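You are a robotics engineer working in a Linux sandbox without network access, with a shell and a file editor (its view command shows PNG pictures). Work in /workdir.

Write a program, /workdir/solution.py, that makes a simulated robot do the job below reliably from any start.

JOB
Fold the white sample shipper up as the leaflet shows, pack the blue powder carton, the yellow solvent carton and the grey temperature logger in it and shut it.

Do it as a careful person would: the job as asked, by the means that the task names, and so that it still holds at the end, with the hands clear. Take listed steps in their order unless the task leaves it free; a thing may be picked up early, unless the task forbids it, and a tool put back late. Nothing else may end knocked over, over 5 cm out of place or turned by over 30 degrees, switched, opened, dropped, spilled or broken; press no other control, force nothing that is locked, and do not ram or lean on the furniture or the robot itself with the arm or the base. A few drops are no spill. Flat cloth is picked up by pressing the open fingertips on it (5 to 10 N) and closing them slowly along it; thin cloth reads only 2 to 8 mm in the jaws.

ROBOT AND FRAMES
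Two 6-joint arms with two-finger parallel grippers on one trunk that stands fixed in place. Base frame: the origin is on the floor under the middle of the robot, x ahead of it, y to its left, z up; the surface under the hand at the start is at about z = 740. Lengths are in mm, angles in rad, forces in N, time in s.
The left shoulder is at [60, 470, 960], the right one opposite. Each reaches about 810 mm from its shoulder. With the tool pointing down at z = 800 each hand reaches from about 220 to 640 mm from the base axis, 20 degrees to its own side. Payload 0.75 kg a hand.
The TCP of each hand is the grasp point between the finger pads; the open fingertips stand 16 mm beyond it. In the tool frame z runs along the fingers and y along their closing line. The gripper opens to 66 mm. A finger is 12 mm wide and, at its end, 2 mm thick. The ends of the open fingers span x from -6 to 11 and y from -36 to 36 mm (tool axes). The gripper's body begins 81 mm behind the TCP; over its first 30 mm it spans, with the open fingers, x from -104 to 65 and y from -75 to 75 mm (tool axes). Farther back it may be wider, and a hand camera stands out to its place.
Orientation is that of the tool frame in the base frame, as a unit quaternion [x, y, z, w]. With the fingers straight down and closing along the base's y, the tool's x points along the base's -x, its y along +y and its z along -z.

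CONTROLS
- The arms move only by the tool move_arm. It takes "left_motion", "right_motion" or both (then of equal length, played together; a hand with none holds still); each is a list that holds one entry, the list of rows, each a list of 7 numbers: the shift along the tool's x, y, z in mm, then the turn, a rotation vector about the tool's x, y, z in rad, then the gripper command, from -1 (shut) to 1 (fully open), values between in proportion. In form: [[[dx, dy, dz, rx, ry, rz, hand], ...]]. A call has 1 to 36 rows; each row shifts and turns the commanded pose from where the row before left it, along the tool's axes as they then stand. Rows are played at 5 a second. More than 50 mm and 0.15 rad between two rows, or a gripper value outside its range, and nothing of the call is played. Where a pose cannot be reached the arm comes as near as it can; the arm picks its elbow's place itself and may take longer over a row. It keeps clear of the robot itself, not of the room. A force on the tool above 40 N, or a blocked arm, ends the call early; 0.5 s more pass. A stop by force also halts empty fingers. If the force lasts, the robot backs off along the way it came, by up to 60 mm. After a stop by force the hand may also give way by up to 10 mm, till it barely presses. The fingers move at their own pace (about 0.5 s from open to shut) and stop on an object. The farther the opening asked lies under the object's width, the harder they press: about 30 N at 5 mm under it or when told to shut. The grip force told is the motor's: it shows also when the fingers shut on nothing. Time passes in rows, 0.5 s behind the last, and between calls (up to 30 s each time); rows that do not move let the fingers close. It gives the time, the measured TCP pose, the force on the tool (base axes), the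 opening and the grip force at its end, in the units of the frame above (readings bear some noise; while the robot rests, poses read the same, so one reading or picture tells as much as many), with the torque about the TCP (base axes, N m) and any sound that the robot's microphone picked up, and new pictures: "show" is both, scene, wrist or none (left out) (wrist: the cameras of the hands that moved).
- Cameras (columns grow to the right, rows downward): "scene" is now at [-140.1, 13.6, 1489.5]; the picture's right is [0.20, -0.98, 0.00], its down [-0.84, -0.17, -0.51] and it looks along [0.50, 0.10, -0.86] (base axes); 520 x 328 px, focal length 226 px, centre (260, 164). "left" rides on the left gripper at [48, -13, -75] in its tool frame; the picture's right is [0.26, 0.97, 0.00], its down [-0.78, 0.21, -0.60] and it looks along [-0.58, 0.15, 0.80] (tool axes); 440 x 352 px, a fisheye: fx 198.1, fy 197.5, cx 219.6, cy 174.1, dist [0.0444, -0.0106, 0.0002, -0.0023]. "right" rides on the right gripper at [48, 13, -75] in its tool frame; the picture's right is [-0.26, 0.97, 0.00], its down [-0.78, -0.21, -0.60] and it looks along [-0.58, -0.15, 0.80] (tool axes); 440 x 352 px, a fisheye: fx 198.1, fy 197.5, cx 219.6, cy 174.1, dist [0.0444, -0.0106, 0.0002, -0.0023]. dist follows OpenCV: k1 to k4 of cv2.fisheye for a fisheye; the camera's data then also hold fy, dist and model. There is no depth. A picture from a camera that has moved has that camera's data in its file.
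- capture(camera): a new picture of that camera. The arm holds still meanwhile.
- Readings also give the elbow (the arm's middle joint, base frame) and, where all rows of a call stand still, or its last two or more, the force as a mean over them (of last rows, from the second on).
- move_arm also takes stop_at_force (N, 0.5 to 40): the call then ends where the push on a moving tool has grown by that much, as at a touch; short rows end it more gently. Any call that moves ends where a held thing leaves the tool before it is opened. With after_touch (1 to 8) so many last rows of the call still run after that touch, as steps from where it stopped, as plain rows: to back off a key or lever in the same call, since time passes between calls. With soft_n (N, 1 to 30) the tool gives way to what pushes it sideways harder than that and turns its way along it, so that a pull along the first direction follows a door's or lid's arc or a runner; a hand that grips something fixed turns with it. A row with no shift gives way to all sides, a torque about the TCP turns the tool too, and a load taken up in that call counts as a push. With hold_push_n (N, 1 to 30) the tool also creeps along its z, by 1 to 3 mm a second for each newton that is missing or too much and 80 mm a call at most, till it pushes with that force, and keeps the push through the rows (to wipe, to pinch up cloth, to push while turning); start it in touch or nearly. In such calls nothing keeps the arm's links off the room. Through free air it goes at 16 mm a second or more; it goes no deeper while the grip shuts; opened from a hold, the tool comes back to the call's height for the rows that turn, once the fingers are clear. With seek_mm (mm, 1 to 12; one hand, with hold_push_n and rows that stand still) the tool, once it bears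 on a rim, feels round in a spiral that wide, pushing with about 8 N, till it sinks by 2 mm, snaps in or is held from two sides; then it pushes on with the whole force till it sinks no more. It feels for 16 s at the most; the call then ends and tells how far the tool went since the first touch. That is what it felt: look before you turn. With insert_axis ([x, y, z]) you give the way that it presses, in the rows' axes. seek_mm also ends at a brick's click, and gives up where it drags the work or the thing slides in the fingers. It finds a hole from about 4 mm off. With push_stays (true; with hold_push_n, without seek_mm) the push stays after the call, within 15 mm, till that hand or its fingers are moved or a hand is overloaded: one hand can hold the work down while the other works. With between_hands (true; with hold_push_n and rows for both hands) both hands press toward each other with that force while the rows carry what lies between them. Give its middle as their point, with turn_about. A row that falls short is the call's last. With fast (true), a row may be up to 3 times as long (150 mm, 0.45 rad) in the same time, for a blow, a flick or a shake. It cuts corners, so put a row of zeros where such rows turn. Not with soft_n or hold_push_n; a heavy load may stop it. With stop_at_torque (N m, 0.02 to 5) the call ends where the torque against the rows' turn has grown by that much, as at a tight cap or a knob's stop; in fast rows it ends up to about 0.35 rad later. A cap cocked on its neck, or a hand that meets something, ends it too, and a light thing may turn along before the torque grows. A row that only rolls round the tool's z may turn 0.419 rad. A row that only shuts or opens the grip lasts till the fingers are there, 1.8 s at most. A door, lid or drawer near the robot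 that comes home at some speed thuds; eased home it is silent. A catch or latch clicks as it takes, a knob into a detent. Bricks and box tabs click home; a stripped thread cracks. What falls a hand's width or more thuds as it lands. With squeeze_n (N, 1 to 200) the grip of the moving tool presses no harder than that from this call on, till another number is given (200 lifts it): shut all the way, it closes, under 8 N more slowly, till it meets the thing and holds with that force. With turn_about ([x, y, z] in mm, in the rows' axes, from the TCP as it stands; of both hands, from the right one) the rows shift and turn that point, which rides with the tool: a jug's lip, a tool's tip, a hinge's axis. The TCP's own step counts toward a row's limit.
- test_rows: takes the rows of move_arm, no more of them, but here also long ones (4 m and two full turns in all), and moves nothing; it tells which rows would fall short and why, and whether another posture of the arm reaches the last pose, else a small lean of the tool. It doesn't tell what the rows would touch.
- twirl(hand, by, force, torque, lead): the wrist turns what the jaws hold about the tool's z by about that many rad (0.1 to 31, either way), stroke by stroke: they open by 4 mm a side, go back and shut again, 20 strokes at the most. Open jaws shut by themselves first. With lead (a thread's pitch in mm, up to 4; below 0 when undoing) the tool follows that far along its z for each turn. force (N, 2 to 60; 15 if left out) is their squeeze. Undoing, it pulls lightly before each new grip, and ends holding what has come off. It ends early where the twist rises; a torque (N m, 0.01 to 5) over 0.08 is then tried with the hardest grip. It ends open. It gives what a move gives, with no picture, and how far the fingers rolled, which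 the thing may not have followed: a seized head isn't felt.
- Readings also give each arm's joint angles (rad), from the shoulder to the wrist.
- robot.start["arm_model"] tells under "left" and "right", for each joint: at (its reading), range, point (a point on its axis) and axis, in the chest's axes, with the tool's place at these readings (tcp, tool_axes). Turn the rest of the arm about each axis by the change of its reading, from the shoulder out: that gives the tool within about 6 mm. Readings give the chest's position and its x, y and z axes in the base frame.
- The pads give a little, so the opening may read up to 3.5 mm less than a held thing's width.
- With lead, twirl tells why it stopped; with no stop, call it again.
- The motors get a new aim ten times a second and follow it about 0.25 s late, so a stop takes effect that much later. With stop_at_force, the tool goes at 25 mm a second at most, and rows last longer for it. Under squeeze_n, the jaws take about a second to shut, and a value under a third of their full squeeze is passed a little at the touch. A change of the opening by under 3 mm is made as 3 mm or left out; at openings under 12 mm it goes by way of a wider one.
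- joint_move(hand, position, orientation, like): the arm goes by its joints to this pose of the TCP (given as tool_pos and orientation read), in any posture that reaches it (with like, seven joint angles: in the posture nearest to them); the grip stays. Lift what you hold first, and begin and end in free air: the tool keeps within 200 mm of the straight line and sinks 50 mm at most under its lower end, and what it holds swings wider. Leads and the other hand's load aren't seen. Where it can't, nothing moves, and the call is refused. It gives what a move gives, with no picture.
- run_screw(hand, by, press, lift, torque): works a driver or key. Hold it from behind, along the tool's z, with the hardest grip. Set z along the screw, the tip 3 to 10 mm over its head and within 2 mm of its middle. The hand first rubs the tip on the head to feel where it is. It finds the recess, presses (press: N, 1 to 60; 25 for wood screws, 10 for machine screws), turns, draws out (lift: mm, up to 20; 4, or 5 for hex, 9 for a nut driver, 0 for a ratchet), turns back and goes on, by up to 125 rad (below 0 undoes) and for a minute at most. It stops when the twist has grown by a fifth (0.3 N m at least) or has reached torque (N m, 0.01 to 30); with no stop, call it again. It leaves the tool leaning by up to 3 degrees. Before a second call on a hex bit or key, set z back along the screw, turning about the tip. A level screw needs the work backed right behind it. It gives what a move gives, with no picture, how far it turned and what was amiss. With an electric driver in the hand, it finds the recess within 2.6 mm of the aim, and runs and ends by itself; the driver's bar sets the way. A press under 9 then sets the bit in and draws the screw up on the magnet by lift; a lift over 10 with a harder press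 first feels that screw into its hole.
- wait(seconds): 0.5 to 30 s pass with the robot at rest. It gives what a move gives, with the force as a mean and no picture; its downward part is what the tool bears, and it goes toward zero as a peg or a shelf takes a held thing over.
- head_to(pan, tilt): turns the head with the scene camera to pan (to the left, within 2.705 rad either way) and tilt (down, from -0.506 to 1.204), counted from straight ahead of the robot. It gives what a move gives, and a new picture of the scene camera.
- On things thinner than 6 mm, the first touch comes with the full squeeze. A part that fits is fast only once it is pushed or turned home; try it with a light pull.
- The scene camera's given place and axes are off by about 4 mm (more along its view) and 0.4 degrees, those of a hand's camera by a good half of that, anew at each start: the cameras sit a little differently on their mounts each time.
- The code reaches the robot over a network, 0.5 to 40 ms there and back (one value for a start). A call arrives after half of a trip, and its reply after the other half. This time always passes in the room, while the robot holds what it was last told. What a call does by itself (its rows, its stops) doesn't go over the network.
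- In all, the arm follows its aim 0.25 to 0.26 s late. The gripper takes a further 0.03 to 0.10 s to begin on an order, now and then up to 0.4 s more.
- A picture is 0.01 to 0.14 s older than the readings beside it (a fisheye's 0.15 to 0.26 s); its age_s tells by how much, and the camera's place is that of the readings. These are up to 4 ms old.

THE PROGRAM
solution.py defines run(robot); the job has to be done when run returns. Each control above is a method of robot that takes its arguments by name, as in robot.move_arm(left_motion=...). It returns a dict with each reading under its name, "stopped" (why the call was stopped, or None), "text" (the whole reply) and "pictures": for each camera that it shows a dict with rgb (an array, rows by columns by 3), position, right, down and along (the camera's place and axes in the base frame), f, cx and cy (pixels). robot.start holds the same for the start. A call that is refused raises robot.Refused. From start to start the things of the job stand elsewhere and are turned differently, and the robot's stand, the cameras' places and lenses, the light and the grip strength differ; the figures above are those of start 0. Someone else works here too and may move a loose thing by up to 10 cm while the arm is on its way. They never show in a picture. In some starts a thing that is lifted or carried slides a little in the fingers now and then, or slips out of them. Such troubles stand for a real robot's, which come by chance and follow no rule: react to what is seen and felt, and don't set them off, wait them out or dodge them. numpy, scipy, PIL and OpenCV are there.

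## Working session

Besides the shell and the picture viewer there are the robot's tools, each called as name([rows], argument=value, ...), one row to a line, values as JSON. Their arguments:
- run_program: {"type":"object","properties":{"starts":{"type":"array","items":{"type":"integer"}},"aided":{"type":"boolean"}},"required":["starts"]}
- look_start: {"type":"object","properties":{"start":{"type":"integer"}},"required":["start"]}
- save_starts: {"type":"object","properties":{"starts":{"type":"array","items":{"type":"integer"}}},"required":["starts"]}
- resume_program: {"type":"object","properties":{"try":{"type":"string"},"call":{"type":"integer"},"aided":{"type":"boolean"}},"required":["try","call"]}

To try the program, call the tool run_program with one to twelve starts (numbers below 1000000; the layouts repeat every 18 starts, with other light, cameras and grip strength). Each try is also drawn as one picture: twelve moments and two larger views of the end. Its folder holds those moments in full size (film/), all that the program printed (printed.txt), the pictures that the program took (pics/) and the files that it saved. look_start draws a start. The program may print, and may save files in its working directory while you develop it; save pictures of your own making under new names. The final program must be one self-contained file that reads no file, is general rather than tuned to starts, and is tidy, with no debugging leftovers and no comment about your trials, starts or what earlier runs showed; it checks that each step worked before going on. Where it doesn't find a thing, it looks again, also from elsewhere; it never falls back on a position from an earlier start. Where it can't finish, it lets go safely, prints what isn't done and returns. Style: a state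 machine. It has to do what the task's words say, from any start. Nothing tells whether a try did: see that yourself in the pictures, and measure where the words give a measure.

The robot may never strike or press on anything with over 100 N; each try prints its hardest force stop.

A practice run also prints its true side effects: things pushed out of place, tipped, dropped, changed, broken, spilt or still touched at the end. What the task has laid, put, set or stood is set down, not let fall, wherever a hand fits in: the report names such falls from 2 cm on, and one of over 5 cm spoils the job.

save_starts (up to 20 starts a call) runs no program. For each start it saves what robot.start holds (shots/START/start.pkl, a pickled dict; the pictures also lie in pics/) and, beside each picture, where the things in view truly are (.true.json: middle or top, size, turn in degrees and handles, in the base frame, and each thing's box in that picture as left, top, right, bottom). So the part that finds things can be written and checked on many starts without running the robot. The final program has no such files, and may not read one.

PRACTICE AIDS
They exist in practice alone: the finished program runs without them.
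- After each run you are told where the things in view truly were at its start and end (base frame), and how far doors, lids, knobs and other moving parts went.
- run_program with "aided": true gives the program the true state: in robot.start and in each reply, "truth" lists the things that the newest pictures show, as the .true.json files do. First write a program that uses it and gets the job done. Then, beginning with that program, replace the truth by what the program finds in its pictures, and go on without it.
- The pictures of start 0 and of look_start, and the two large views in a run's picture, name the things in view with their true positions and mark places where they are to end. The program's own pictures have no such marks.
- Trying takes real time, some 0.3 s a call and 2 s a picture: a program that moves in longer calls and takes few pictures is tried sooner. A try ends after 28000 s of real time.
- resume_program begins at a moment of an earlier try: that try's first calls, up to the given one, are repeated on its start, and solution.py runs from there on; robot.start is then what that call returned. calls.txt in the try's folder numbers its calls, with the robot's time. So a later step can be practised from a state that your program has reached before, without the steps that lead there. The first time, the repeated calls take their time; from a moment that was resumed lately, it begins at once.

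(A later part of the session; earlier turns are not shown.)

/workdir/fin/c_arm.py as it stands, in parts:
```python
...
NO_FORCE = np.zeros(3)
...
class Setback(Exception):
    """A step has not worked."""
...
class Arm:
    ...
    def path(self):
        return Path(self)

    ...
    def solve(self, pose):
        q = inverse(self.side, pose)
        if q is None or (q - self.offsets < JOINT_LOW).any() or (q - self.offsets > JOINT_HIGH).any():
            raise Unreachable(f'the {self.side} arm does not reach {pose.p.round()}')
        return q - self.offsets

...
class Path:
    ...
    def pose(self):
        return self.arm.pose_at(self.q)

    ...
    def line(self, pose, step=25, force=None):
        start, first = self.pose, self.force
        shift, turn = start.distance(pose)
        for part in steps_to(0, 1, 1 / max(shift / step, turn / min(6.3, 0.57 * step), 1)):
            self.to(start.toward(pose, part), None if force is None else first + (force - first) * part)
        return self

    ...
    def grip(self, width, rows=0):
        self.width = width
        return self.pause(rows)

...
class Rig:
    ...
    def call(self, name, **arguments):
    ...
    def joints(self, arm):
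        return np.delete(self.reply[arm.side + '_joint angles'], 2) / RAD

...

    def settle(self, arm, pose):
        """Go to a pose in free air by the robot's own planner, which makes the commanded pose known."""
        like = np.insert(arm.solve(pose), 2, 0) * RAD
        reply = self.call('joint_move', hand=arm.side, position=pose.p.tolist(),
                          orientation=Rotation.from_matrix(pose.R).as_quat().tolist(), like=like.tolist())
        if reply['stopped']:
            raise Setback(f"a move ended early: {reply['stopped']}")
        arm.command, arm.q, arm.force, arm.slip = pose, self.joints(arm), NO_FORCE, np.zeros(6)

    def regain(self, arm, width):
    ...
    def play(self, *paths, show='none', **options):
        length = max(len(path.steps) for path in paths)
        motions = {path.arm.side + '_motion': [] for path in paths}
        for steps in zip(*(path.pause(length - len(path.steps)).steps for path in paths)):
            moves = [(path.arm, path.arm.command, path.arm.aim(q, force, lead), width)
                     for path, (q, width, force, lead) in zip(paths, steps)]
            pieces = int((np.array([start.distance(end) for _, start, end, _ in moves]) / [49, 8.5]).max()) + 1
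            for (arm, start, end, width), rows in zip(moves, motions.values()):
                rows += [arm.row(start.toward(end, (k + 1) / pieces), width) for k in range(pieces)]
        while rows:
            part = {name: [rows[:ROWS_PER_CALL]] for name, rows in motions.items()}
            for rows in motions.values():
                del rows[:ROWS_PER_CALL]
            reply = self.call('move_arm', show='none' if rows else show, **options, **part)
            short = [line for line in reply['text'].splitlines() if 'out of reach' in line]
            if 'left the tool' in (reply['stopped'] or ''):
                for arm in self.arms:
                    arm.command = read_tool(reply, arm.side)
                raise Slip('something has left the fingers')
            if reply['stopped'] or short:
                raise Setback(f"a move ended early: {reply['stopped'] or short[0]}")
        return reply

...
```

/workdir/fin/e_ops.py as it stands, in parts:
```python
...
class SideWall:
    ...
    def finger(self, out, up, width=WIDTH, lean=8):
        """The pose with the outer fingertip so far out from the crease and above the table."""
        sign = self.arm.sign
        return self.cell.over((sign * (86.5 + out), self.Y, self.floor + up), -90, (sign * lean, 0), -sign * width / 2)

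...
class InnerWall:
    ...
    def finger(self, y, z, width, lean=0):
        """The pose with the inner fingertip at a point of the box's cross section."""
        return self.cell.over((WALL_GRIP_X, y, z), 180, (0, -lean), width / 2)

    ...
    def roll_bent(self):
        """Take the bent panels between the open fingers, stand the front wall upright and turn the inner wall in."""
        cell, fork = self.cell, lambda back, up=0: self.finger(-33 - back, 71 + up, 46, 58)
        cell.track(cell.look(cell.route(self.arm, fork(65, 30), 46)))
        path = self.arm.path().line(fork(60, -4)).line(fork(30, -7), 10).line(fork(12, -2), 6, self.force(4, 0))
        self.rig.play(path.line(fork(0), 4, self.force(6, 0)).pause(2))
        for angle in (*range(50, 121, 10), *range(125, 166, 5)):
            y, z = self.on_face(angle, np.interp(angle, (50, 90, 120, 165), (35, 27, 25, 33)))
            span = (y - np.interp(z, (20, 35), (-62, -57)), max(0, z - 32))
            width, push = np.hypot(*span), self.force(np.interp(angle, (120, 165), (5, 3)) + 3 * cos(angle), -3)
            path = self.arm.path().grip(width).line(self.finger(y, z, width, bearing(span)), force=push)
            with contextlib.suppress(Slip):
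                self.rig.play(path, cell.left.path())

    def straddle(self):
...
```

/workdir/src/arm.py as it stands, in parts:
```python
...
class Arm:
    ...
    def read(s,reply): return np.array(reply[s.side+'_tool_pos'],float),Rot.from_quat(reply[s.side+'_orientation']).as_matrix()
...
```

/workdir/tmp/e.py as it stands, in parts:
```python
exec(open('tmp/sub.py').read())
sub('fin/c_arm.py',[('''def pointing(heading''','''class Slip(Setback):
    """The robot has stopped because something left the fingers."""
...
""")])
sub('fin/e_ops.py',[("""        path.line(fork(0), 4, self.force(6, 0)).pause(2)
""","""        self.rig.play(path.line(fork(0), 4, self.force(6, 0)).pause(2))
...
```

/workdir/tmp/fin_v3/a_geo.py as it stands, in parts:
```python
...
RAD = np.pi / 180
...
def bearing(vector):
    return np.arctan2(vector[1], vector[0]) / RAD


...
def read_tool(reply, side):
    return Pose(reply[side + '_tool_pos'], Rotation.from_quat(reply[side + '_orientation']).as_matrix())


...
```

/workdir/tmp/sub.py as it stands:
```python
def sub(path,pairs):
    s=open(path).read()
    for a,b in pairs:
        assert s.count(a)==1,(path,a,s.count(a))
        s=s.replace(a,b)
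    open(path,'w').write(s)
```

```bash
cd /workdir && cat fin/f_job.py
```

```text
# ---------------------------------------------------------------------------- the job

class State(enum.Enum):
    """The steps of the job; each value says what is left undone if the job ends there."""

    SURVEY = 'finding the blank'
    CALIBRATE = 'calibrating the arms'
    CLEAR = 'moving the items out of the way'
    PLACE = 'bringing the blank between the hands'
    SIDES = 'raising the sides'
    FRONT_EARS = 'folding the front ears in'
    BACK_EARS = 'folding the back ears in'
    FRONT_WALL = 'raising the front wall'
    LOCK = 'locking the inner wall'
    LID = 'raising the lid'
    TUCKS = 'folding the wings and the flap'
    PACK = 'packing the items'
    SHUT = 'shutting the lid'
    CHECK = 'checking the shipper'
    DONE = 'nothing'


# the right hand parks the items at its end of the table; the left hand passes on those that only it can take
PLACES = {'right': (range(310, 600, 15), (-244, -234, -330)), 'left': (range(300, 460, 30), (-30, 20))}
PARKING_Y = -205
FOLLOWS, LOST_TURN = 0.75, 4
FRONT_EARS_STATION = (371, -32, 0)
BACK_EARS_STATION = (375, 40, 0)
FRONT_WALL_STATION = (375, 40, 0)
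PACKING_STATION = (385, -30, 0)
SLOTS = {'blue carton': -50, 'yellow carton': -4, 'logger': 46}
ROLLED = {'left side': 89, 'right side': 89, 'left front ear': 89, 'right front ear': 89,
          'front wall': 90, 'wall top': 82, 'inner wall': 97}
SHUT = {'back wall': 87, 'lid': 93}
WALL_GUESSES = [dict(zip(FRONT_CHAIN, (angle, 0.8 * bend, 1.2 * bend)))
                for angle in range(0, 91, 10) for bend in range(0, 91, 10)]
RAISED, SPRUNG, AJAR = ({'back wall': wall, 'lid': lid} for wall, lid in ((42, 0), (48, 30), (82, 72)))

# guesses at the hinges that a step may have left at any angle when it went wrong
AT_STAKE = {
    State.SIDES: [sweep('left side'), sweep('right side')],
    State.FRONT_EARS: [sweep('left side', 'left front ear'), sweep('right side', 'right front ear')],
    State.BACK_EARS: [sweep('left side', 'left back ear'), sweep('right side', 'right back ear')],
    State.FRONT_WALL: [WALL_GUESSES, sweep('left side')],
    State.LOCK: [WALL_GUESSES],
    State.LID: [sweep('right wing')],
    State.TUCKS: [sweep('right wing'), sweep('left wing'), sweep('flap')],
}
POSTURES = {
    State.LID: [RAISED, {'back wall': 22}, {'back wall': 0}],
    State.TUCKS: [RAISED],
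    State.SHUT: [SPRUNG, RAISED, AJAR, SHUT],
}


class Job(Workcell):
    """One method for each state; it does its step, checks it and gives the next state."""

    def __init__(self, robot):
        super().__init__(robot)
        self.state, self.packed, self.holding_tray = State.SURVEY, {}, False

    # ------------------------------------------------------------------------ getting ready

    def survey(self):
        for arm in self.rig.arms:
            self.rig.settle(arm, arm.rest)
        for pan in HEAD_PANS:
            view = self.overview(pan)
            self.box.expect({'x': 420, 'y': 200, 'yaw': 0}, 200)
            try:
                self.find_box({'scene': view}, 260, 180)
            except Setback:
                continue
            self.table = Table(view, self.box)
            self.eyes.brink = self.table.front
            return State.CALIBRATE
        raise Setback('the blank is not to be seen')

    def calibrate_arms(self):
        self.calibrate(3)
        return State.CLEAR

    def room(self, point, item):
        """How far the other items are from a point."""
        return min(np.linalg.norm(other.pose.p - point) for other in self.items.values() if other is not item)

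    def parked(self, item):
        return item.points()[:, 1].max() < PARKING_Y and item['x'] > 280 and self.room(item.pose.p, item) > 62

    def free_places(self, item, xs, ys):
        spots = [(x, y) for y in ys for x in xs
                 if self.table.margin((x, y)) > 29 and self.room((x, y, TABLE), item) > 84]
        return [on_table(x, y, yaw) for x, y in spots[:8] for yaw in (0, 180, 30, 210, -30, 150)]

    def clear(self):
        missing = self.find_items(SLOTS)
        if missing:
            raise Setback(f'the {missing[0]} is not to be seen')
        in_the_way = sorted((item for item in self.items.values() if not self.parked(item)), key=lambda item: item['y'])
        if not in_the_way:
            return State.PLACE
        for gap, arm, item in itertools.product(Carry.GAPS, (self.right, self.left), in_the_way):
            carry = Carry(self, arm, item, self.free_places(item, *PLACES[arm.side]), 42, gap)
            if carry.approach():
                carry.run()
                self.withdraw()
                return State.CLEAR
        raise Setback(f'there is no room to grip the {in_the_way[0].name}')

    def drag(self, goal):
        """Draw the blank's middle to a goal with one fingertip."""
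        to_box = self.box.pose.R.T
        spot = BLANK_MIDDLE + to_box @ [np.clip(340 - (self.box.pose @ BLANK_MIDDLE)[0], -50, 50), 0, 0]
        self.hold_down(self.left, spot[:2], 180 - self.box['yaw'], (to_box @ [0, 15, 0])[:2], 10)
        self.feel(self.left, CARD)
        shift = goal - self.box.pose @ BLANK_MIDDLE
        self.rig.play(self.left.path().by(shift, 18).pause(2))
        self.box.expect({'x': self.box['x'] + shift[0], 'y': self.box['y'] + shift[1]}, 20)
        self.lift_off(self.left)
        self.find_box({'scene': self.overview()}, 60, 30)

    def stroke(self, goal, turn):
        """Turn the blank with a fingertip of each hand while its middle goes to a goal."""
        def tips(arm, part, height):
            middle = self.box.pose @ BLANK_MIDDLE * (1 - part) + goal * part
            spot = middle + (aside - arm.sign * 75) * level(90 + turn * (part - 0.5)) + UP * height
            return tips_at(spot, pointing(180, (np.interp(spot[0], (370, 500), (0, -25)), -20 * arm.sign)))

        def off_crease(shift):
            across = (shift + np.array([-75, 75])) * sin(90 - turn / 2 - self.box['yaw'])
            return min(13, *abs(BLANK_MIDDLE[1] + across - self.box.crease('lid')[0][1]))

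        arms, aside = self.rig.arms, max((0, -10, 10, -20, 20), key=off_crease)
        self.track(self.look(*(self.route(arm, tips(arm, 0, 70), 0) for arm in arms)))
        self.rig.play(*(arm.path().line(tips(arm, 0, 15)).line(tips(arm, 0, CARD), 6) for arm in arms))
        self.rig.play(*(arm.path().press(-10 * UP) for arm in arms), squeeze_n=200)
        for arm in arms:
            self.feel(arm, CARD)
        travel = np.linalg.norm(goal - self.box.pose @ BLANK_MIDDLE) + abs(turn) * 75 * RAD
        paths = [arm.path() for arm in arms]
        for part, path in itertools.product(steps_to(0, travel, 9) / travel, paths):
            drag = unit(tips(path.arm, part, 0).p - tips(path.arm, part - 0.01, 0).p)
            path.to(tips(path.arm, part, CARD), 3 * drag - 10 * UP)
        self.rig.play(*(path.pause(2) for path in paths))
        yaw = self.box['yaw'] + turn * FOLLOWS
        self.box.expect(dict(zip(POSE_KEYS, (*(goal - rz(yaw) @ BLANK_MIDDLE)[:2], yaw))), 8)
        views = self.look(*(arm.path().press(NO_FORCE, 2).back(70) for arm in arms))
        self.find_box({'scene': views['scene']}, 30, 25)
        self.track(views)

    def slide(self, x, y, yaw, slack=1):
        """Bring the blank to a station while its middle panels still lie flat."""
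        goal = on_table(x, y, yaw) @ BLANK_MIDDLE
        turning_place = np.array([np.clip(self.table.back - 245, 310, 430), 45, TABLE])
        for _ in range(12):
            middle, turn = self.box.pose @ BLANK_MIDDLE, wrap(yaw - self.box['yaw'])
            target = turning_place if abs(turn) > 62 else goal
            if abs(turn) < 4 * slack and np.linalg.norm(goal - middle) < 9 * slack:
                return self.withdraw()
            if np.linalg.norm(target - middle) > 110 or np.linalg.norm(middle - shoulder('right')) > 760:
                self.withdraw()
                self.drag(turning_place)
            else:
                self.stroke(target, np.clip((turn + LOST_TURN * np.sign(turn) * (abs(turn) > 4)) / FOLLOWS, -62, 62))
        raise Setback('the blank does not follow the fingertips')

    def sides_station(self):
        return np.clip(self.table.back - 255, 335, 400), 0, -55

    def place(self):
        self.slide(*self.sides_station())
        self.calibrate(5)
        return State.SIDES

    # ------------------------------------------------------------------------ the tray

    def sides(self):
        for worker, holder in (self.rig.arms, self.rig.arms[::-1]):
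            if self.box[worker.side + ' side'] < SideWall.UPRIGHT - 12:
                self.slide(*self.sides_station())
                heading, lean = (180, (27, 0)) if holder is self.right else (-150, (-27, 13))
                self.hold_down(holder, (holder.sign * 26, SideWall.Y), heading, lean, 22)
                SideWall(self, worker).work()
                self.lift_off(holder)
                self.withdraw()
        return State.FRONT_EARS

    def ears(self, worker, end, y):
        for side, sign in SIGN.items():
            ear = f'{side} {end} ear'
            if self.box[ear] < 72:
                pinch = Pinch(self, worker, ear, (sign * 111.5, y), 90 + 90 * sign, worker.sign)
                pinch.take(30, {side + ' side': 86, ear: max(0, self.box[ear])})
                pinch.fold(150, {side + ' side': 83})
                if self.box[ear] < 72:
                    raise Setback(f'the {ear} has sprung back')

    def front_ears(self):
        self.slide(*FRONT_EARS_STATION)
        self.hold_down(self.left, (0, 175), 130, (0, 25))
        self.ears(self.right, 'front', -89)
        self.lift_off(self.left)
        self.withdraw()
        return State.BACK_EARS

    def back_ears(self):
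        self.slide(*BACK_EARS_STATION)
        self.hold_down(self.right, (0, -122), 180, (0, -34))
        self.ears(self.left, 'back', 86)
        self.lift_off(self.right)
        self.withdraw()
        return State.FRONT_WALL

    def rock(self, top=42):
        """Pin the front wall to the table and tip the rest up by the left side, which leaves the wall raised."""
        self.hold_down(self.right, (15, -90), 180, (15, -30))
        pinch = Pinch(self, self.left, 'left side', (-113, 15), -25, 1)
        pinch.take(30, {'left side': 88})
        hinge = self.box.pose @ np.array([0, -59, 0])
        tipped = lambda angle: about(hinge, rot(level(self.box['yaw']) * angle)) @ pinch.pose()
        for first, last, rows in ((0, top, 25), (top, 22, 0)):
            path = self.left.path()
            for angle in steps_to(first, last, 4):
                path.line(tipped(angle))
            self.rig.play(path.pause(rows))
        self.rig.play(self.right.path().press(NO_FORCE, 2).by(self.box.pose.R @ [0, -45, 60]))
        path = self.left.path()
        for angle in steps_to(22, 0, 4):
            path.line(tipped(angle))
        self.rig.play(path)
        self.box.loosen(['left side'], 6)
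        self.track(pinch.release(), [{'front wall': angle} for angle in (22, 10, 0)])

    def front_wall(self):
        if self.rig.clicks or self.box['front wall'] > 72:
            self.box.expect(ROLLED, 3)
            return State.LOCK
        down = lambda: sum(self.box[hinge] for hinge in FRONT_CHAIN) < 12
        self.slide(*FRONT_WALL_STATION, slack=1 if down() else 2)
        if down():
            self.rock()
        if down():
            raise Setback('the front wall stays down')
        self.hold_down(self.left, (-10, 47), -120, (0, 38))
        wall = InnerWall(self, self.right)
        if self.box['wall top'] + self.box['inner wall'] > 35:
            wall.roll_bent()
        else:
            wall.roll_flat()
        wall.seat()
        self.lift_off(self.right, self.left)
        self.box.expect(ROLLED, 3)
        self.withdraw()
        if not self.rig.clicks:
            self.inspect([{}], WALL_GUESSES)
        return State.FRONT_WALL

    def press_rim(self, x):
        """Press on the top of the front wall, which drives the tabs home."""
        arm, at = self.right, lambda z: self.over((x, RIM_Y + 1, z), 90)
        self.track(self.look(self.route(arm, at(RIM_Z + 45), 0)))
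        path = arm.path().line(at(RIM_Z + 12)).line(at(RIM_Z + 3), 3)
        for push in (6, 12, 20):
            path.line(at(RIM_Z + 3 - push / 6), force=-push * UP).pause(2)
        self.rig.play(path)
        self.lift_off(arm)

    def lock(self):
        """Press the tabs into their slots until they have clicked."""
        if self.box['front wall'] < 72:
            return State.FRONT_WALL
        for x in (0, -45, 45):
            if self.rig.clicks < 2:
                self.press_rim(x)
            if not self.rig.clicks:
                wall = InnerWall(self, self.right)
                wall.straddle()
                wall.seat()
                self.lift_off(self.right)
        if not self.rig.clicks:
            raise Setback('the tabs have not clicked home')
        self.box.expect(ROLLED, 3)
        self.withdraw()
        return State.LID

    # ------------------------------------------------------------------------ the lid

    def on_wall(self, z=20):
        return self.over((WALL_GRIP_X, RIM_Y, z), 180)

    def move_tray(self, x, y, yaw):
        """Pinch the front wall with the right hand, and slide the tray to a station."""
        arm = self.right
        if not self.holding_tray:
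            self.track(self.look(self.route(arm, self.on_wall(85), 36)))
            self.rig.play(arm.path().line(self.on_wall(), 12).grip(0, 4), squeeze_n=200)
            if not 6 < self.rig.opening(arm) < 13:
                raise Setback('the front wall is not between the fingers')
            self.holding_tray = True
        self.box.expect({'x': x, 'y': y, 'yaw': self.box['yaw'] + wrap(yaw - self.box['yaw'])}, 2)
        self.track(self.look(arm.path().press(-4 * UP, 1).line(self.on_wall(), 10)))

    def let_tray_go(self):
        self.rig.play(self.right.path().grip(30, 3).press(NO_FORCE, 1).back(65))
        self.holding_tray = False

    def wing(self, sign):
        side = 'left' if sign < 0 else 'right'
        return Pinch(self, self.left, side + ' wing', (sign * 109, 181), -90 - 28 * sign, -1)

    def lid(self):
        """Tip the tray to get the lid off the table, take it by a wing, raise it and fold that wing."""
        if self.box['back wall'] > 30:
            return State.TUCKS
        self.move_tray(385, 10, 32)
        edge = self.box.pose @ np.array([0, -60.5, 0])
        tipped = lambda angle: about(edge, rot(level(self.box['yaw']) * angle))
        path, pinch, start = self.right.path().press(NO_FORCE, 1), self.wing(1), self.box['back wall']
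        for angle in steps_to(0, 22, 3):
            path.line(tipped(angle) @ self.on_wall())
        self.rig.play(path)
        pinch.take(56, carried=tipped(22))
        left, right = self.left.path(), self.right.path()
        for part in steps_to(0, 1, 0.06):
            tilt = tipped(22 * max(0, 1 - 2 * part))
            left.to(tilt @ pinch.pose({'back wall': start + (90 - start) * part}))
            right.to(tilt @ self.on_wall(), -4 * part * UP)
        self.rig.play(left, right)
        self.rig.wait(6)
        path = self.left.path()
        for angle in steps_to(90, 52, 5):
            path.line(pinch.pose({'back wall': angle}))
        self.rig.play(path)
        self.box.expect({'back wall': 44}, 5)
        pinch.fold(153, {'back wall': 52})
        return State.TUCKS

    def tucks(self):
        flap = Pinch(self, self.left, 'flap', (-52, 232), -55, -1)
        for pinch, top, wall, station in ((self.wing(1), 153, 52, (385, 10, 32)), (self.wing(-1), 153, 52, (385, 18, -40)),
                                          (flap, 103, 46, (385, 18, -40))):
            if self.box[pinch.panel] < SPRING_BACK * top - 16:
                if abs(wrap(station[2] - self.box['yaw'])) > 10 or not self.holding_tray:
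                    self.rig.play(self.route(self.left, self.left.rest))
                    self.move_tray(*station)
                pinch.take(50)
                pinch.fold(top, {'back wall': wall})
                return State.TUCKS
        self.rig.play(self.route(self.left, self.left.rest))
        self.move_tray(*PACKING_STATION)
        self.let_tray_go()
        self.press_rim(0)
        self.withdraw()
        return State.PACK

    def peer_in(self, item):
        """Look for an item in the tray; tell whether it is there."""
        view = self.look(self.route(self.right, self.over((0, -15, 110), 90), OPEN))['right']
        self.withdraw()
        item.state.update(x=self.box['x'], y=self.box['y'])
        return match_item(view, item, 72, self.box.pose) > 0.3

    def put_in(self, item, gap):
        """Carry an item to its slot in the tray; tell whether there was a way to."""
        goals = [self.box.pose @ Pose((SLOTS[item.name] + x, y, CARD), rz(yaw))
                 for x, y, yaw in itertools.product((0, 3, -3), (2, 18, -12), (90, -90))]
        carry = Carry(self, self.right, item, goals, 56, gap)
        if not carry.approach():
            return False
        views = carry.run()
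        if match_item(views['right'], item, 9, self.box.pose) < 0.1:
            raise Setback(f'the {item.name} is not in the tray')
        self.track(views)
        self.withdraw()
        return True

    def pack(self):
        waiting = [name for name in SLOTS if name not in self.packed]
        if not waiting:
            return State.SHUT
        for name, place in self.packed.items():
            self.items[name].put(self.box.pose @ place)
        fallen_in = self.find_items(waiting)
        for name in fallen_in:
            if not self.peer_in(self.items[name]):
                raise Setback(f'the {name} is not to be seen')
        for gap, name in itertools.product(Carry.GAPS, fallen_in + waiting):
            place = lambda: self.box.pose.inverse() @ self.items[name].pose
            if self.put_in(self.items[name], gap) or name in fallen_in and abs(place().p[0] - SLOTS[name]) < 20:
                self.packed[name] = place()
                return State.PACK
        raise Setback(f'there is no room to grip the {waiting[0]}')

    def tuck_in(self):
        """Bring the lid down with the left hand and tuck the flap in with the right."""
        left, right, rig, in_box = self.left, self.right, self.rig, lambda vector: self.box.pose.R @ vector

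        def outside(panel, y, changes, gap=0):
            return self.box.pose.inverse() @ (self.box.frames(changes)[panel] @ np.array([0, y, -gap]))

        def on_lid(wall, lid, lean=40, width=55, gap=0):
            return self.over(outside('lid', 150, {'back wall': wall, 'lid': lid}, gap), 180, (0, lean), -width / 2 - 2)

        def on_flap(lid, flap, gap=0):
            return self.over(outside('flap', 231, {'back wall': 90, 'lid': lid, 'flap': flap}, gap), 180, (0, -42), 2)

        across_rim = lambda reach, z: self.over((0, RIM_Y + reach, z), 180, (0, -57), -2)
        behind = self.over((0, 230, 85), 180, (0, 69))
        self.track(self.look(self.route(right, across_rim(-10, 90), 0), self.route(left, behind, 0)))
        wall, lid = self.box['back wall'] - 3, min(self.box['lid'], 35)
        rig.play(right.path().line(across_rim(12, 56)).line(across_rim(12, RIM_Z - 2), 4).press(-14 * UP), squeeze_n=200)
        path = left.path().line(on_lid(wall, lid, 69, 0, 2), 12)
        for part in steps_to(0, 1, 0.125):
            path.line(on_lid(wall + (90 - wall) * part, lid + 10 * part, 69 - 24 * part, 0))
        for angle in steps_to(lid + 10, 58, 5.5):
            width, lean = np.interp(angle - lid, (10, 40 - lid / 2), (0, 55)), np.interp(angle, (10, 40), (45, 40))
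            path.grip(width).line(on_lid(90, angle, lean, width), force=in_box([0, -3 * cos(angle), -3 * sin(angle)]))
        rig.play(path)
        rig.play(right.path().press(NO_FORCE, 2).line(across_rim(10, 55), 4).line(across_rim(-40, 58)))
        rig.play(left.path().line(on_lid(90, 65), 2, -3 * UP).pause(2))
        path = right.path().line(on_flap(65, 50, 14)).line(on_flap(65, 58), 5)
        for angle in steps_to(58, 112, 7):
            path.line(on_flap(65, angle), force=in_box([0, 5, 0]))
        rig.play(path)
        lowering, tucking = left.path(), right.path()
        for angle in steps_to(65, 76, 2.2):
            lowering.to(on_lid(90, angle))
            tucking.to(on_flap(angle, 112 - 0.6 * (angle - 65)))
        rig.play(lowering, tucking)
        rig.play(right.path().press(NO_FORCE, 2).by(in_box([0, -20, 12]), 7).line(self.on_top(-50, 100)))

    def on_top(self, y, z):
        return self.over((0, y, z), 180, (0, -20))

    def shut(self):
        shift, turn = self.box.pose.distance(on_table(*PACKING_STATION))
        if self.box['lid'] > 55:
            self.rig.play(self.route(self.right, self.on_top(-50, 110), 0))
        elif shift > 20 or turn > 8:
            self.move_tray(*PACKING_STATION)
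            self.let_tray_go()
            return State.SHUT
        else:
            self.tuck_in()
        self.rig.play(self.right.path().line(self.on_top(-35, 75)).line(self.on_top(-38, 49), 5, -6 * UP).pause(4))
        self.lift_off(self.left)
        self.lift_off(self.right)
        return State.CHECK

    def check(self):
        """See that the lid stays down by itself, with nothing of the contents in sight."""
        self.box.expect(SPRUNG, 6)
        self.withdraw()
        self.rig.wait(5)
        views = self.inspect(POSTURES[State.SHUT])
        inside = self.box.pose @ np.insert(grid(1, 0.1) * [75, 48], 2, 34, axis=1)
        if any(sample(view.yellow, view.project(inside)).mean() > 0.01 for view in views.values()):
            self.find_box(views, 30, 10, [SPRUNG, RAISED])
        return State.DONE if all(abs(self.box[hinge] - angle) < 9 for hinge, angle in SHUT.items()) else State.SHUT

    # ------------------------------------------------------------------------ the state machine

    def let_go(self):
        """Open whatever pinches, and draw both hands back, a hand that holds the card down last."""
        self.holding_tray = False
        for arm in sorted(self.rig.arms, key=lambda arm: arm.force[2] < -15):
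            opening = self.rig.opening(arm)
            astride = arm is self.right and self.state in (State.FRONT_WALL, State.LOCK)
            self.rig.regain(arm, OPEN if astride else min(OPEN, opening + 16) if opening > 0.8 else 0)

    def recover(self):
        self.let_go()
        if self.table is not None:
            self.withdraw()
            postures = POSTURES.get(self.state, [{}])
            self.find_box({'scene': self.overview()}, 110, 40, postures)
            if self.state in AT_STAKE or self.state in POSTURES:
                self.inspect(postures, *AT_STAKE.get(self.state, ()))

    def run(self):
        steps = {State.SURVEY: self.survey, State.CALIBRATE: self.calibrate_arms, State.CLEAR: self.clear,
                 State.PLACE: self.place, State.SIDES: self.sides, State.FRONT_EARS: self.front_ears,
                 State.BACK_EARS: self.back_ears, State.FRONT_WALL: self.front_wall, State.LOCK: self.lock,
                 State.LID: self.lid, State.TUCKS: self.tucks, State.PACK: self.pack, State.SHUT: self.shut,
                 State.CHECK: self.check}
        visits, upset = collections.Counter(), False
        while self.state is not State.DONE and visits[self.state] < 12:
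            visits[self.state] += 1
            try:
                if upset:
                    self.recover()
                self.state, upset = steps[self.state](), False
            except Setback as setback:
                print(f'Setback while {self.state.value}: {setback}.')
                upset = True
        if self.state is State.DONE:
            print('The shipper is folded, packed and shut.')
        else:
            with contextlib.suppress(Setback):
                self.let_go()
            print(f'Not done: {self.state.value} and all that follows.')


def run(robot):
    Job(robot).run()
```

```bash
cd /workdir && cat fin/d_cell.py; cat harness.py; cat lg.sh
```

```text
# ---------------------------------------------------------------------------- looking and moving about

HEAD_PANS, HEAD_TILT = (0.1, -0.3, 0.5), 0.9
POSE_KEYS = ('x', 'y', 'yaw')


def sweep(*hinges):
    """Guesses that take these hinges through all their angles."""
    return [dict(zip(hinges, angles)) for angles in itertools.product(range(0, 91, 10), repeat=len(hinges))]


class Workcell:
    """What is known of the things on the table, and the looks and moves that all steps share."""

    def __init__(self, robot):
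        self.rig = Rig(robot)
        self.left, self.right = self.rig.arms
        self.eyes = Eyes(robot.start)
        self.box = Body('shipper', SHIPPER, CARD)
        self.items = {}
        self.table = None

    def views(self, reply):
        return {camera: self.eyes.view(camera, picture) for camera, picture in reply['pictures'].items()}

    def look(self, *paths):
        """Play the paths, let the arms come to rest and take pictures."""
        length = max(len(path.steps) for path in paths) + 3
        return self.views(self.rig.play(*(path.pause(length - len(path.steps)) for path in paths), show='both'))

    def overview(self, pan=HEAD_PANS[0]):
        return self.views(self.rig.call('head_to', pan=pan, tilt=HEAD_TILT))['scene']

    def vantage_views(self):
        """Views of the table from one place after another."""
        for pan in HEAD_PANS:
            yield self.overview(pan)
        for arm, x in itertools.product(self.rig.arms[::-1], (300, 450)):
            place = Pose((x, -270 * arm.sign, 960), pointing(110 * -arm.sign))
            view = self.look(self.route(arm, place))[arm.side]
            self.withdraw()
            yield view

    def best_fit(self, views, guesses):
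        """Fit the shipper to the views from the likeliest guesses at some of its hinges, and keep the best fit.

        The first guess stands unless another is clearly better. Gives the numbers of edge points
        that speak for the result and against it.
        """
        views, trials = list(views.values()), []
        agreement = lambda box, guess=None: np.sum([Outline(view, box, guess).agreement(view) for view in views], 0)
        others = guesses[1:]
        if len(others) > 3:
            others = sorted(others, key=lambda guess: agreement(self.box, guess) @ [-1, 1])[:3]
        for guess in [guesses[0], *others]:
            box = self.box.copy()
            box.loosen(('x', 'y'), 4)
            box.loosen(['yaw'], 2)
            box.loosen(box.hinges, 0.5)
            box.expect(guess, 6)
            matched, against = self.eyes.fit(box, views), agreement(box)[1]
            trials.append((matched - 2 * against - 14 * bool(trials), matched, against, box))
        _, matched, against, self.box = max(trials, key=lambda trial: trial[0])
        return matched, against

    def track(self, views, guesses=({},)):
        """Follow the shipper in new views, which have to bear it out."""
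        before = self.box
        matched, against = self.best_fit(views, guesses)
        if matched < 25 or against > 6 + matched / 12:
            self.box = before
            raise Setback('the shipper is not as it was expected')

    def find_box(self, views, reach, turn, postures=({},)):
        """Search for the shipper, in each of these postures, within a reach and a turn of where it was expected."""
        guesses = []
        for posture in postures:
            box = self.box.copy()
            box.state.update(posture)
            found = search(views['scene'], box, box['yaw'] + np.arange(-turn, turn + 1, 5), grid(reach, 6))
            if found and found[0][0] >= 10:
                guesses.append({**posture, **dict(zip(POSE_KEYS, found[0][1:]))})
        if not guesses:
            raise Setback('the shipper is not to be seen')
        self.best_fit(views, guesses)

    def inspect(self, postures, *groups):
        """Look at the shipper with every camera, and choose afresh from the postures and each group of guesses.

        The hands keep clear of the first posture, which is to be the tallest.
        """
        views = {}
        self.box.expect(postures[0], 6)
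        for arm in self.rig.arms:
            for pose in self.viewpoints(arm, 1):
                views[arm.side] = self.look(self.route(arm, pose, OPEN))[arm.side]
                self.withdraw()
        views['scene'] = self.overview()
        self.find_box(views, 90, 25, postures)
        for guesses in groups:
            self.best_fit(views, [{hinge: self.box[hinge] for hinge in guesses[0]}, *guesses])
        self.track(views)
        return views

    def find_items(self, names):
        """Find these items on the table, looking from elsewhere if need be; give those that do not show."""
        missing, others = list(names), [self.box]
        for view in self.vantage_views():
            for name in list(missing):
                item = make_item(name)
                if find_item(view, item, self.table, others):
                    self.items[name] = item
                    others.append(item)
                    missing.remove(name)
            if not missing:
                break
        return missing

    def in_tray(self, item):
        return self.box['front wall'] > 60 and (abs(self.box.pose.inverse() @ item.pose.p)[:2] < [85, 58]).all()

    def viewpoints(self, arm, count):
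        """Poses, as unlike each other as can be, from which a hand's camera sees the blank."""
        middle, mount = self.box.pose @ BLANK_MIDDLE, self.eyes.mounts[arm.side]
        home, obstacles, options = bearing(shoulder(arm.side) - middle), self.obstacles(arm), []
        leans = [(0, 0)] + [25 * level(home + turn)[:2] for turn in (-90, 0, 90, 180)]
        for distance, turn, lean in itertools.product((230, 310, 400, 480), range(-105, 106, 35), leans):
            R = pointing(home + turn, lean)
            pose = Pose(middle - R @ (mount.R[:, 2] * distance + mount.p), R)
            try:
                q = arm.solve(pose)
            except Unreachable:
                continue
            if pose.p[2] > TABLE + 90 and arm.clearance(q, OPEN, obstacles) > 40:
                options.append((distance, q, pose))
        options = [option for option in options if option[0] <= options[min(len(options) - 1, 30)][0]]
        chosen = options[:1]
        while len(chosen) < min(count, len(options)):
            chosen.append(max(options, key=lambda option: min(
                np.linalg.norm((option[1] - other[1]) * [3, 2, 2, 1, 1, 0.5]) for other in chosen)))
        return [pose for _, _, pose in sorted(chosen, key=lambda option: option[1][5])]

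    def calibrate(self, count):
        """Learn the errors of joints and cameras from views of the flat blank."""
        views = []
        for arm in self.rig.arms:
            for pose in self.viewpoints(arm, count):
                reply = self.rig.play(self.route(arm, pose, OPEN).pause(3), show='wrist')
                views.append(self.views(reply)[arm.side])
            self.withdraw()
        before, scene = self.box.pose, self.overview()
        self.track({'scene': scene})
        if max(self.box.pose.distance(before)) > 5:
            raise Setback('the blank has moved')
        views = [view for view in views if align(view, self.box)]
        self.box.expect({key: self.box[key] for key in POSE_KEYS}, 20)
        self.eyes.fit(self.box, [scene] + views, (14, 10, 6, 3, 2, 2), learn=True)
        self.take_offsets()

    def take_offsets(self):
        for arm in self.rig.arms:
            arm.offsets = self.eyes.joint_offsets(arm.side)

    def feel(self, arm, height, beside=0):
        """Learn from a fingertip that rests on a surface of known height."""
        tool, corners = self.rig.tool(arm), cuboid((0, 10), (beside - 1, beside + 1), (16,))
        lowest = corners[(tool @ corners)[:, 2].argmin()]
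        miss = TABLE + height - (tool @ lowest)[2]
        if abs(miss) < 10:
            self.eyes.learn_height(arm.side, arm.jacobian(self.rig.joints(arm), lowest)[2] * RAD, miss)
            self.take_offsets()

    def obstacles(self, arm, besides=None):
        other = self.left if arm is self.right else self.right
        things = [item.points() for name, item in self.items.items() if name != besides]
        raised = self.box.points()
        return np.vstack([other.points(), self.table.wall, raised[raised[:, 2] > TABLE + 6], *things])

    def route(self, arm, goal, width=None):
        """A free path through the air."""
        start, obstacles, best = arm.path().pose, self.obstacles(arm), (0, None)
        width = arm.width if width is None else width
        detours = [[], [goal.shifted(60 * UP)], [start.shifted(60 * UP)], [start.shifted(60 * UP), goal.shifted(60 * UP)],
                   [Pose(goal @ [0, 0, -70], goal.R)], [start.shifted(130 * UP), goal.shifted(130 * UP)],
                   [arm.rest], [start.shifted(60 * UP), arm.rest, Pose(goal @ [0, 0, -70], goal.R)]]
        at_ends = min(arm.clearance(q, width, obstacles) for q in (arm.q, arm.solve(goal)))
        for detour in detours:
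            path = arm.path().grip(width)
            try:
                for pose in detour + [goal]:
                    path.swing(pose)
            except Unreachable:
                continue
            gap = path.gaps(obstacles).min()
            if gap >= min(20, at_ends - 1):
                return path
            best = max(best, (gap, path), key=lambda entry: entry[0])
        if best[1] is None:
            raise Unreachable(f'the {arm.side} hand has no free way to {goal.p.round()}')
        return best[1]

    def withdraw(self):
        """Take both hands to their places of rest."""
        away = [arm for arm in self.rig.arms if max(arm.path().pose.distance(arm.rest)) > 30]
        if away:
            self.rig.play(*(self.route(arm, arm.rest) for arm in away))

    def over(self, point, heading, lean=(0, 0), beside=0):
        """A pose with the fingers down, given in the box frame."""
        return self.box.pose @ tips_at(point, pointing(heading, lean), beside)

    def hold_down(self, arm, spot, heading, lean, push=20):
        """Press the card on the table with the shut fingertips."""
        at = lambda height: self.over((*spot, height), heading, lean)
        self.track(self.look(self.route(arm, at(70), 0)))
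        self.rig.play(arm.path().line(at(15)).line(at(CARD), 6).press(-push * UP), squeeze_n=200)

    def lift_off(self, *arms):
        self.rig.play(*(arm.path().press(NO_FORCE, 2).back(60) for arm in arms))
# ---- practice harness: snapshots, truth against estimates
import pickle, sys, time, traceback
np.set_printoptions(precision=1, suppress=True, linewidth=250, legacy='1.25')
SHORT={'left side':'LS','right side':'RS','left front ear':'LFE','right front ear':'RFE','left back ear':'LBE','right back ear':'RBE','front wall':'FW','wall top':'WT','inner wall':'IW','back wall':'BW','lid':'LID','flap':'FL','left wing':'LW','right wing':'RW'}
TRUE_NAMES={'lid flap':'flap','left lid wing':'left wing','right lid wing':'right wing'}
ITEM_TRUE={'logger':'grey temperature logger','blue carton':'blue powder carton','yellow carton':'yellow solvent carton'}
H=dict(calls=0,truth={},off=np.zeros(2),t0=time.time())
_print=print
def print(*a,loud=False):
    with open('log.txt','a') as f: _print(*a,file=f)
    t=' '.join(map(str,a))
    if OPT.get('loud') or any(k in t for k in('Setback','SETBACK','END','Not done','heard')): _print(t[:230])
def where(n=2):
    f=sys._getframe(2);out=[]
    while f:
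        if f.f_code.co_name[0] not in '<_' and f.f_code.co_name not in('run','look','step','track','play'): out.append(f.f_code.co_name)
        f=f.f_back
    return '.'.join(out[:n][::-1])
_call=Rig.call
def _c(self,name,**kw):
    w=where(3);shown=name=='move_arm' and any(s in w for s in OPT.get('show',()))
    if shown: kw['show']='both'
    H['calls']+=1;r=_call(self,name,**kw)
    for t in r.get('truth',[]): H['truth'][t['name']]=t
    for c,p in r.get('pictures',{}).items():
        pickle.dump({**p,'rgb':cv2.imencode('.png',p['rgb'])[1]},open(f"c{H['calls']}_{c}.pic",'wb'))
    H.setdefault('ring',[]);H['last_reply']={k:v for k,v in r.items() if k not in('pictures','truth')}
    with open('replies.pkl','ab') as f: pickle.dump((H['calls'],name,w,kw,H['last_reply'],r.get('truth')),f)
    for l in r['text'].splitlines():
        if l.startswith('heard'): print(H['calls'],where(),l)
    if shown:
        b=H['job'].box.pose;A=true_angles();last=H.setdefault('last',{});ch={SHORT[n]:round(a) for n,a in A.items() if n in SHORT and abs(a-last.get(n,0))>1.5};last.update({n:a for n,a in A.items() if n in SHORT and SHORT[n] in ch})
        t=H['truth'].get('white sample shipper',{})
        print(H['calls'],' >',where(2),*[f"{a.side[0]} {b.inverse()@(self.tool(a)@TIP)} F{(b.R.T@self.reply[a.side+'_contact_force']).round()} w{self.opening(a)}" for a in self.arms if a.side+'_motion' in kw],*[f'{v:.0f}' for v in (*t.get('centre',[]),t.get('yaw',0),t.get('tilt',0))],*[f'{k}{v}' for k,v in ch.items()])
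    return r
Rig.call=_c
def true_angles():
    return {TRUE_NAMES.get(n[21:],n[21:]):t['now'] for n,t in H['truth'].items() if 'now' in t and n.startswith('white sample shipper')}
def report(cell,full=False):
    b=cell.box;t=H['truth'].get('white sample shipper')
    if t is None: return f"est {b['x']:.0f} {b['y']:.0f} {b['yaw']:.0f} "+' '.join(f'{SHORT[k]}{b[k]:.0f}' for k in SHORT if abs(b[k])>3)
    A=true_angles();last=H.setdefault('last',{});out=[]
    for k,a in A.items():
        if k in SHORT and (abs(a-last.get(k,0))>2.5 or abs(b[k]-a)>4 or full and abs(a)>3): out.append(f'{SHORT[k]}{a:.0f}({b[k]-a:+.0f})');last[k]=a
    z='' if t['centre'][2]<743 and not t['tilt'] else f" z{t['centre'][2]:.0f} tilt{t['tilt']}"
    return f"at {t['centre'][0]:.0f} {t['centre'][1]:.0f} {t['yaw']:.0f}{z} err {b['x']-t['centre'][0]:.0f} {b['y']-t['centre'][1]:.0f} {wrap(b['yaw']-t['yaw']):.0f} "+' '.join(out)
_fit=Eyes.fit
def _f(self,body,views,*a,**k):
    n=_fit(self,body,views,*a,**k);H.setdefault('fits',[]).append(f"{n}-{sum(Outline(v,body).agreement(v)[1] for v in views):.0f}");return n
Eyes.fit=_f
_track=Workcell.best_fit
def _t(self,views,*a,**k):
    H['fits']=[]
    try: return _track(self,views,*a,**k)
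    finally: print(H['calls'],where(),' '.join(H['fits']),report(self))
Workcell.best_fit=_t
_cal=Workcell.calibrate
def _k(self,n):
    _cal(self,n);print(H['calls'],'cal',H['fits'][-1],report(self),self.left.offsets,self.right.offsets)
Workcell.calibrate=_k
_learn=Eyes.learn_height
def _l(self,side,slopes,miss): print(H['calls'],where(),side,'miss %.1f'%miss);_learn(self,side,slopes,miss)
Eyes.learn_height=_l
def item_err(it):
    t=H['truth'].get(ITEM_TRUE[it.name])
    return f"{it.name[:4]} {it['x']:.0f} {it['y']:.0f} {it['yaw']:.0f}"+(f" (err {it['x']-t['centre'][0]:.0f} {it['y']-t['centre'][1]:.0f} {wrap(it['yaw']-t['yaw'],180):.0f}{' TILT %d'%t['tilt'] if t['tilt'] else ''})" if t else '')
_items=Workcell.find_items
def _i(self,names):
    m=_items(self,names);print(H['calls'],'items',*[item_err(self.items[n]) for n in names if n not in m],'missing'*bool(m),*m);return m
Workcell.find_items=_i
_match=match_item
def match_item(view,item,reach,*a):
    s=_match(view,item,reach,*a)
    if where(1) not in('find_item',) and view.camera!='scene': print(H['calls'],'match %.2f'%s,item_err(item))
    return s
_play=Rig.play
def _p(self,*paths,**k):
    global ROWS_PER_CALL
    ROWS_PER_CALL=OPT.get('split',36) if any(s in where(3) for s in OPT.get('show',())) else 36
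    return _play(self,*paths,**k)
Rig.play=_p
class _Pk(pickle.Pickler):
    def persistent_id(s,o):
        if o is H['robot']: return 'robot'
        if isinstance(o,type) and globals().get(o.__name__) is o: return o.__name__
class _Un(pickle.Unpickler):
    def persistent_load(s,k): return H['robot'] if k=='robot' else globals()[k]
class Halt(Exception): pass
def _state(name):
    f=getattr(Job,name)
    def step(self):
        self.rig.reply={k:v for k,v in self.rig.reply.items() if k!='pictures'}
        _Pk(open(f"snap{H['calls']}.pkl",'wb')).dump((self,{k:H[k] for k in('calls','truth')}))
        print(f"== {H['calls']} {self.state.name} t={self.rig.reply['time_s']:.0f} real={time.time()-H['t0']:.0f}")
        if self.state.name in OPT.get('stop',''): raise Halt
        try: return f(self)
        except Setback as e:
            print(H['calls'],'SETBACK',[(x.name,x.lineno) for x in traceback.extract_tb(e.__traceback__)[1:] if x.name[0]!='_'][:4]);H['sb']=H.get('sb',0)+1
            if H['sb']>OPT.get('setbacks',4): print(e);raise Halt
            raise
    setattr(Job,name,step)
for _n in 'survey calibrate_arms clear place sides front_ears back_ears front_wall lock lid tucks pack shut check'.split(): _state(_n)
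def run(robot):
    H['robot']=robot
    if OPT.get('resume'):
        job,h=_Un(open('/workdir/runs/'+OPT['resume']+'.pkl','rb')).load();H.update(h)
    else: job=Job(robot)
    H['job']=job
    if OPT.get('pre'): exec(OPT['pre'])
    try: job.run()
    except Halt: print('halted')
    print('END',f"t={job.rig.reply['time_s']:.0f} real={time.time()-H['t0']:.0f}",report(job,True))
def drops(*parts):
    old=Rig.play;parts=list(parts)
    def play(self,*paths,**kw):
        if sys._getframe(1).f_code.co_name=='run' and len(paths[0].steps)>12 and all(s[1]==0 for s in paths[0].steps) and parts:
            k=parts.pop(0);p=paths[0]
            if k is not None:
                n=int(np.argmin([abs(p.arm.pose_at(s[0]).p[1]-k) for s in p.steps]));q=p.steps[n][0]
                p.steps=p.steps[:n+1]+[(q,0,NO_FORCE,0)]*2+[(q,46,NO_FORCE,0)]*4;old(self,p,show='both')
                print('dropped',[(t['name'][:6],t['centre'],t['yaw'],t['tilt']) for n,t in H['truth'].items() if n in ITEM_TRUE.values()]);raise Setback('dropped')
        return old(self,*paths,**kw)
    Rig.play=play
#!/bin/bash
# lg.sh RUN STATE [grep -v pattern] : the log of the first visit on
awk -v s="$2" '$1=="=="&&$3==s{c++} c>=1' /workdir/runs/$1/log.txt | grep -v -E "${3:-XXXX}" | sed -E 's/front_wall/fw/; s/ +/ /g; s/\[ /[/g' | cut -c1-170
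```

```bash
cd /workdir && cat tmp/sub.py && python3 - <<'E'
exec(open('tmp/sub.py').read())
sub('fin/c_arm.py',[('''    def settle(self, arm, pose):
        """Go to a pose in free air by the robot's own planner, which makes the commanded pose known."""
        like = np.insert(arm.solve(pose), 2, 0) * RAD
        reply = self.call('joint_move', hand=arm.side, position=pose.p.tolist(),
                          orientation=Rotation.from_matrix(pose.R).as_quat().tolist(), like=like.tolist())
        if reply['stopped']:
            raise Setback(f"a move ended early: {reply['stopped']}")
        arm.command, arm.q, arm.force, arm.slip = pose, self.joints(arm), NO_FORCE, np.zeros(6)
''','''    def command(self, arm, pose):
        """Go to a pose by the robot's own planner, which makes the commanded pose known."""
        like = np.insert(arm.solve(pose), 2, 0) * RAD
        reply = self.call('joint_move', hand=arm.side, position=pose.p.tolist(),
                          orientation=Rotation.from_matrix(pose.R).as_quat().tolist(), like=like.tolist())
        if reply['stopped']:
            raise Setback(f"a move ended early: {reply['stopped']}")
        arm.command = pose

    def settle(self, arm, pose):
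        """Start afresh from a pose in free air."""
        self.command(arm, pose)
        arm.q, arm.force, arm.slip = self.joints(arm), NO_FORCE, np.zeros(6)
'''),('''                for arm in self.arms:
                    arm.command = read_tool(reply, arm.side)
                raise Slip''','''                raise Slip''')])
sub('fin/e_ops.py',[('''            path = self.arm.path().grip(width).line(self.finger(y, z, width, bearing(span)), force=push)
            with contextlib.suppress(Slip):
                self.rig.play(path, cell.left.path())
''','''            try:
                self.rig.play(self.arm.path().grip(width).line(self.finger(y, z, width, bearing(span)), force=push))
            except Slip:
                for arm in self.rig.arms:
                    self.rig.command(arm, arm.command)
''')])
E
./b.sh "stop='LID', resume='070_start164/snap188', setbacks=0, show=['roll_bent','seat','squeeze','draw_down']"
```

```text
def sub(path,pairs):
    s=open(path).read()
    for a,b in pairs:
        assert s.count(a)==1,(path,a,s.count(a))
        s=s.replace(a,b)
    open(path,'w').write(s)
2223 solution.py
```

resume_program(try="070_start164", call=188, aided=true)

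```text
start 164: the program ran to its end; ended at 676 s after 47 calls; force stops 0; side effects: none; picture: runs/075_start164/film.png
truly, at the start (base frame, mm): white sample shipper middle [431.0, 125.0, 741.0], turned -23.0 degrees; blue powder carton middle [351.0, -355.0, 755.0], turned -36.0 degrees; white sample shipper inside top [432.0, 127.0, 743.0], turned -23.0 degrees; yellow solvent carton middle [403.0, -133.0, 755.0], turned 165.0 degrees; grey temperature logger middle [309.0, -78.0, 749.0], turned -129.0 degrees; white sample shipper left front ear middle [300.0, 91.0, 741.0], turned to -0.0 degrees (shut 90.0, open 0.0); white sample shipper left side middle [332.0, 167.0, 741.0], turned to 0.0 degrees (shut 90.0, open 0.0); white sample shipper front wall middle [400.0, 51.0, 741.0], turned to -0.0 degrees (shut 90.0, open 0.0); white sample shipper wall top middle [390.0, 28.0, 741.0], turned to -0.0 degrees (shut 90.0, open 0.0); white sample shipper inner wall middle [381.0, 5.0, 741.0], turned to 0.0 degrees (shut 90.0, open 0.0); white sample shipper left back ear middle [363.0, 241.0, 741.0], turned to 0.0 degrees (shut 90.0, open 0.0); white sample shipper back wall middle [463.0, 200.0, 741.0], turned to -0.0 degrees (shut 90.0, open 0.0); white sample shipper right front ear middle [499.0, 7.0, 741.0], turned to -0.0 degrees (shut 90.0, open 0.0); white sample shipper right side middle [531.0, 83.0, 741.0], turned to 0.0 degrees (shut 90.0, open 0.0); white sample shipper left lid wing middle [403.0, 310.0, 741.0], turned to 0.0 degrees (shut 90.0, open 0.0); white sample shipper lid middle [492.0, 269.0, 741.0], turned to -0.0 degrees (shut 90.0, open 0.0)
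truly, at the end (base frame, mm): white sample shipper middle [377.0, 46.0, 742.0], turned 0.0 degrees; blue powder carton middle [351.0, -355.0, 755.0], turned -36.0 degrees; white sample shipper inside top [377.0, 48.0, 743.0], turned 0.0 degrees; yellow solvent carton middle [317.0, -244.0, 755.0], turned 180.0 degrees; grey temperature logger middle [407.0, -243.0, 749.0], turned -180.0 degrees; white sample shipper lid flap middle [379.0, 274.0, 742.0], turned to 0.5 degrees (shut 90.0, open 0.0); white sample shipper left lid wing middle [281.0, 206.0, 742.0], turned to 0.9 degrees (shut 90.0, open 0.0); white sample shipper lid middle [379.0, 203.0, 742.0], turned to -0.1 degrees (shut 90.0, open 0.0); white sample shipper right lid wing middle [476.0, 204.0, 742.0], turned to 0.6 degrees (shut 90.0, open 0.0); white sample shipper left back ear middle [315.0, 104.0, 764.0], turned to 86.0 degrees (shut 90.0, open 0.0); white sample shipper back wall middle [378.0, 127.0, 742.0], turned to -0.1 degrees (shut 90.0, open 0.0); white sample shipper right back ear middle [440.0, 103.0, 764.0], turned to 86.9 degrees (shut 90.0, open 0.0)
truly, parts that move: white sample shipper left front ear turns from 90 (shut) to 0 (open) degrees: -0 at the start, -0 to 92.7 on the way, 89.6 at the end; white sample shipper left side turns from 90 (shut) to 0 (open) degrees: 0 at the start, 0 to 89.3 on the way, 89 at the end; white sample shipper front wall turns from 90 (shut) to 0 (open) degrees: -0 at the start, -0 to 90.7 on the way, 89.4 at the end; white sample shipper wall top turns from 90 (shut) to 0 (open) degrees: -0 at the start, -0 to 81.7 on the way, 81.7 at the end; white sample shipper inner wall turns from 90 (shut) to 0 (open) degrees: 0 at the start, 0 to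 110.8 on the way, 97.2 at the end; white sample shipper left back ear turns from 90 (shut) to 0 (open) degrees: 0 at the start, 0 to 86 on the way, 86 at the end; white sample shipper back wall turns from 90 (shut) to 0 (open) degrees: -0 at the start, -0.1 to 1.9 on the way, -0.1 at the end; white sample shipper right front ear turns from 90 (shut) to 0 (open) degrees: -0 at the start, -0 to 92.6 on the way, 89.6 at the end
233 lock.press_rim heard: click, click
END t=676 real=105 at 377 46 0 err -4 1 -1 LBE86(+0) IW97(-0) RFE90(-1) LS89(+0) WT82(+0) FW89(+1) LFE90(-1) RBE87(+0) RS89(+0)
```

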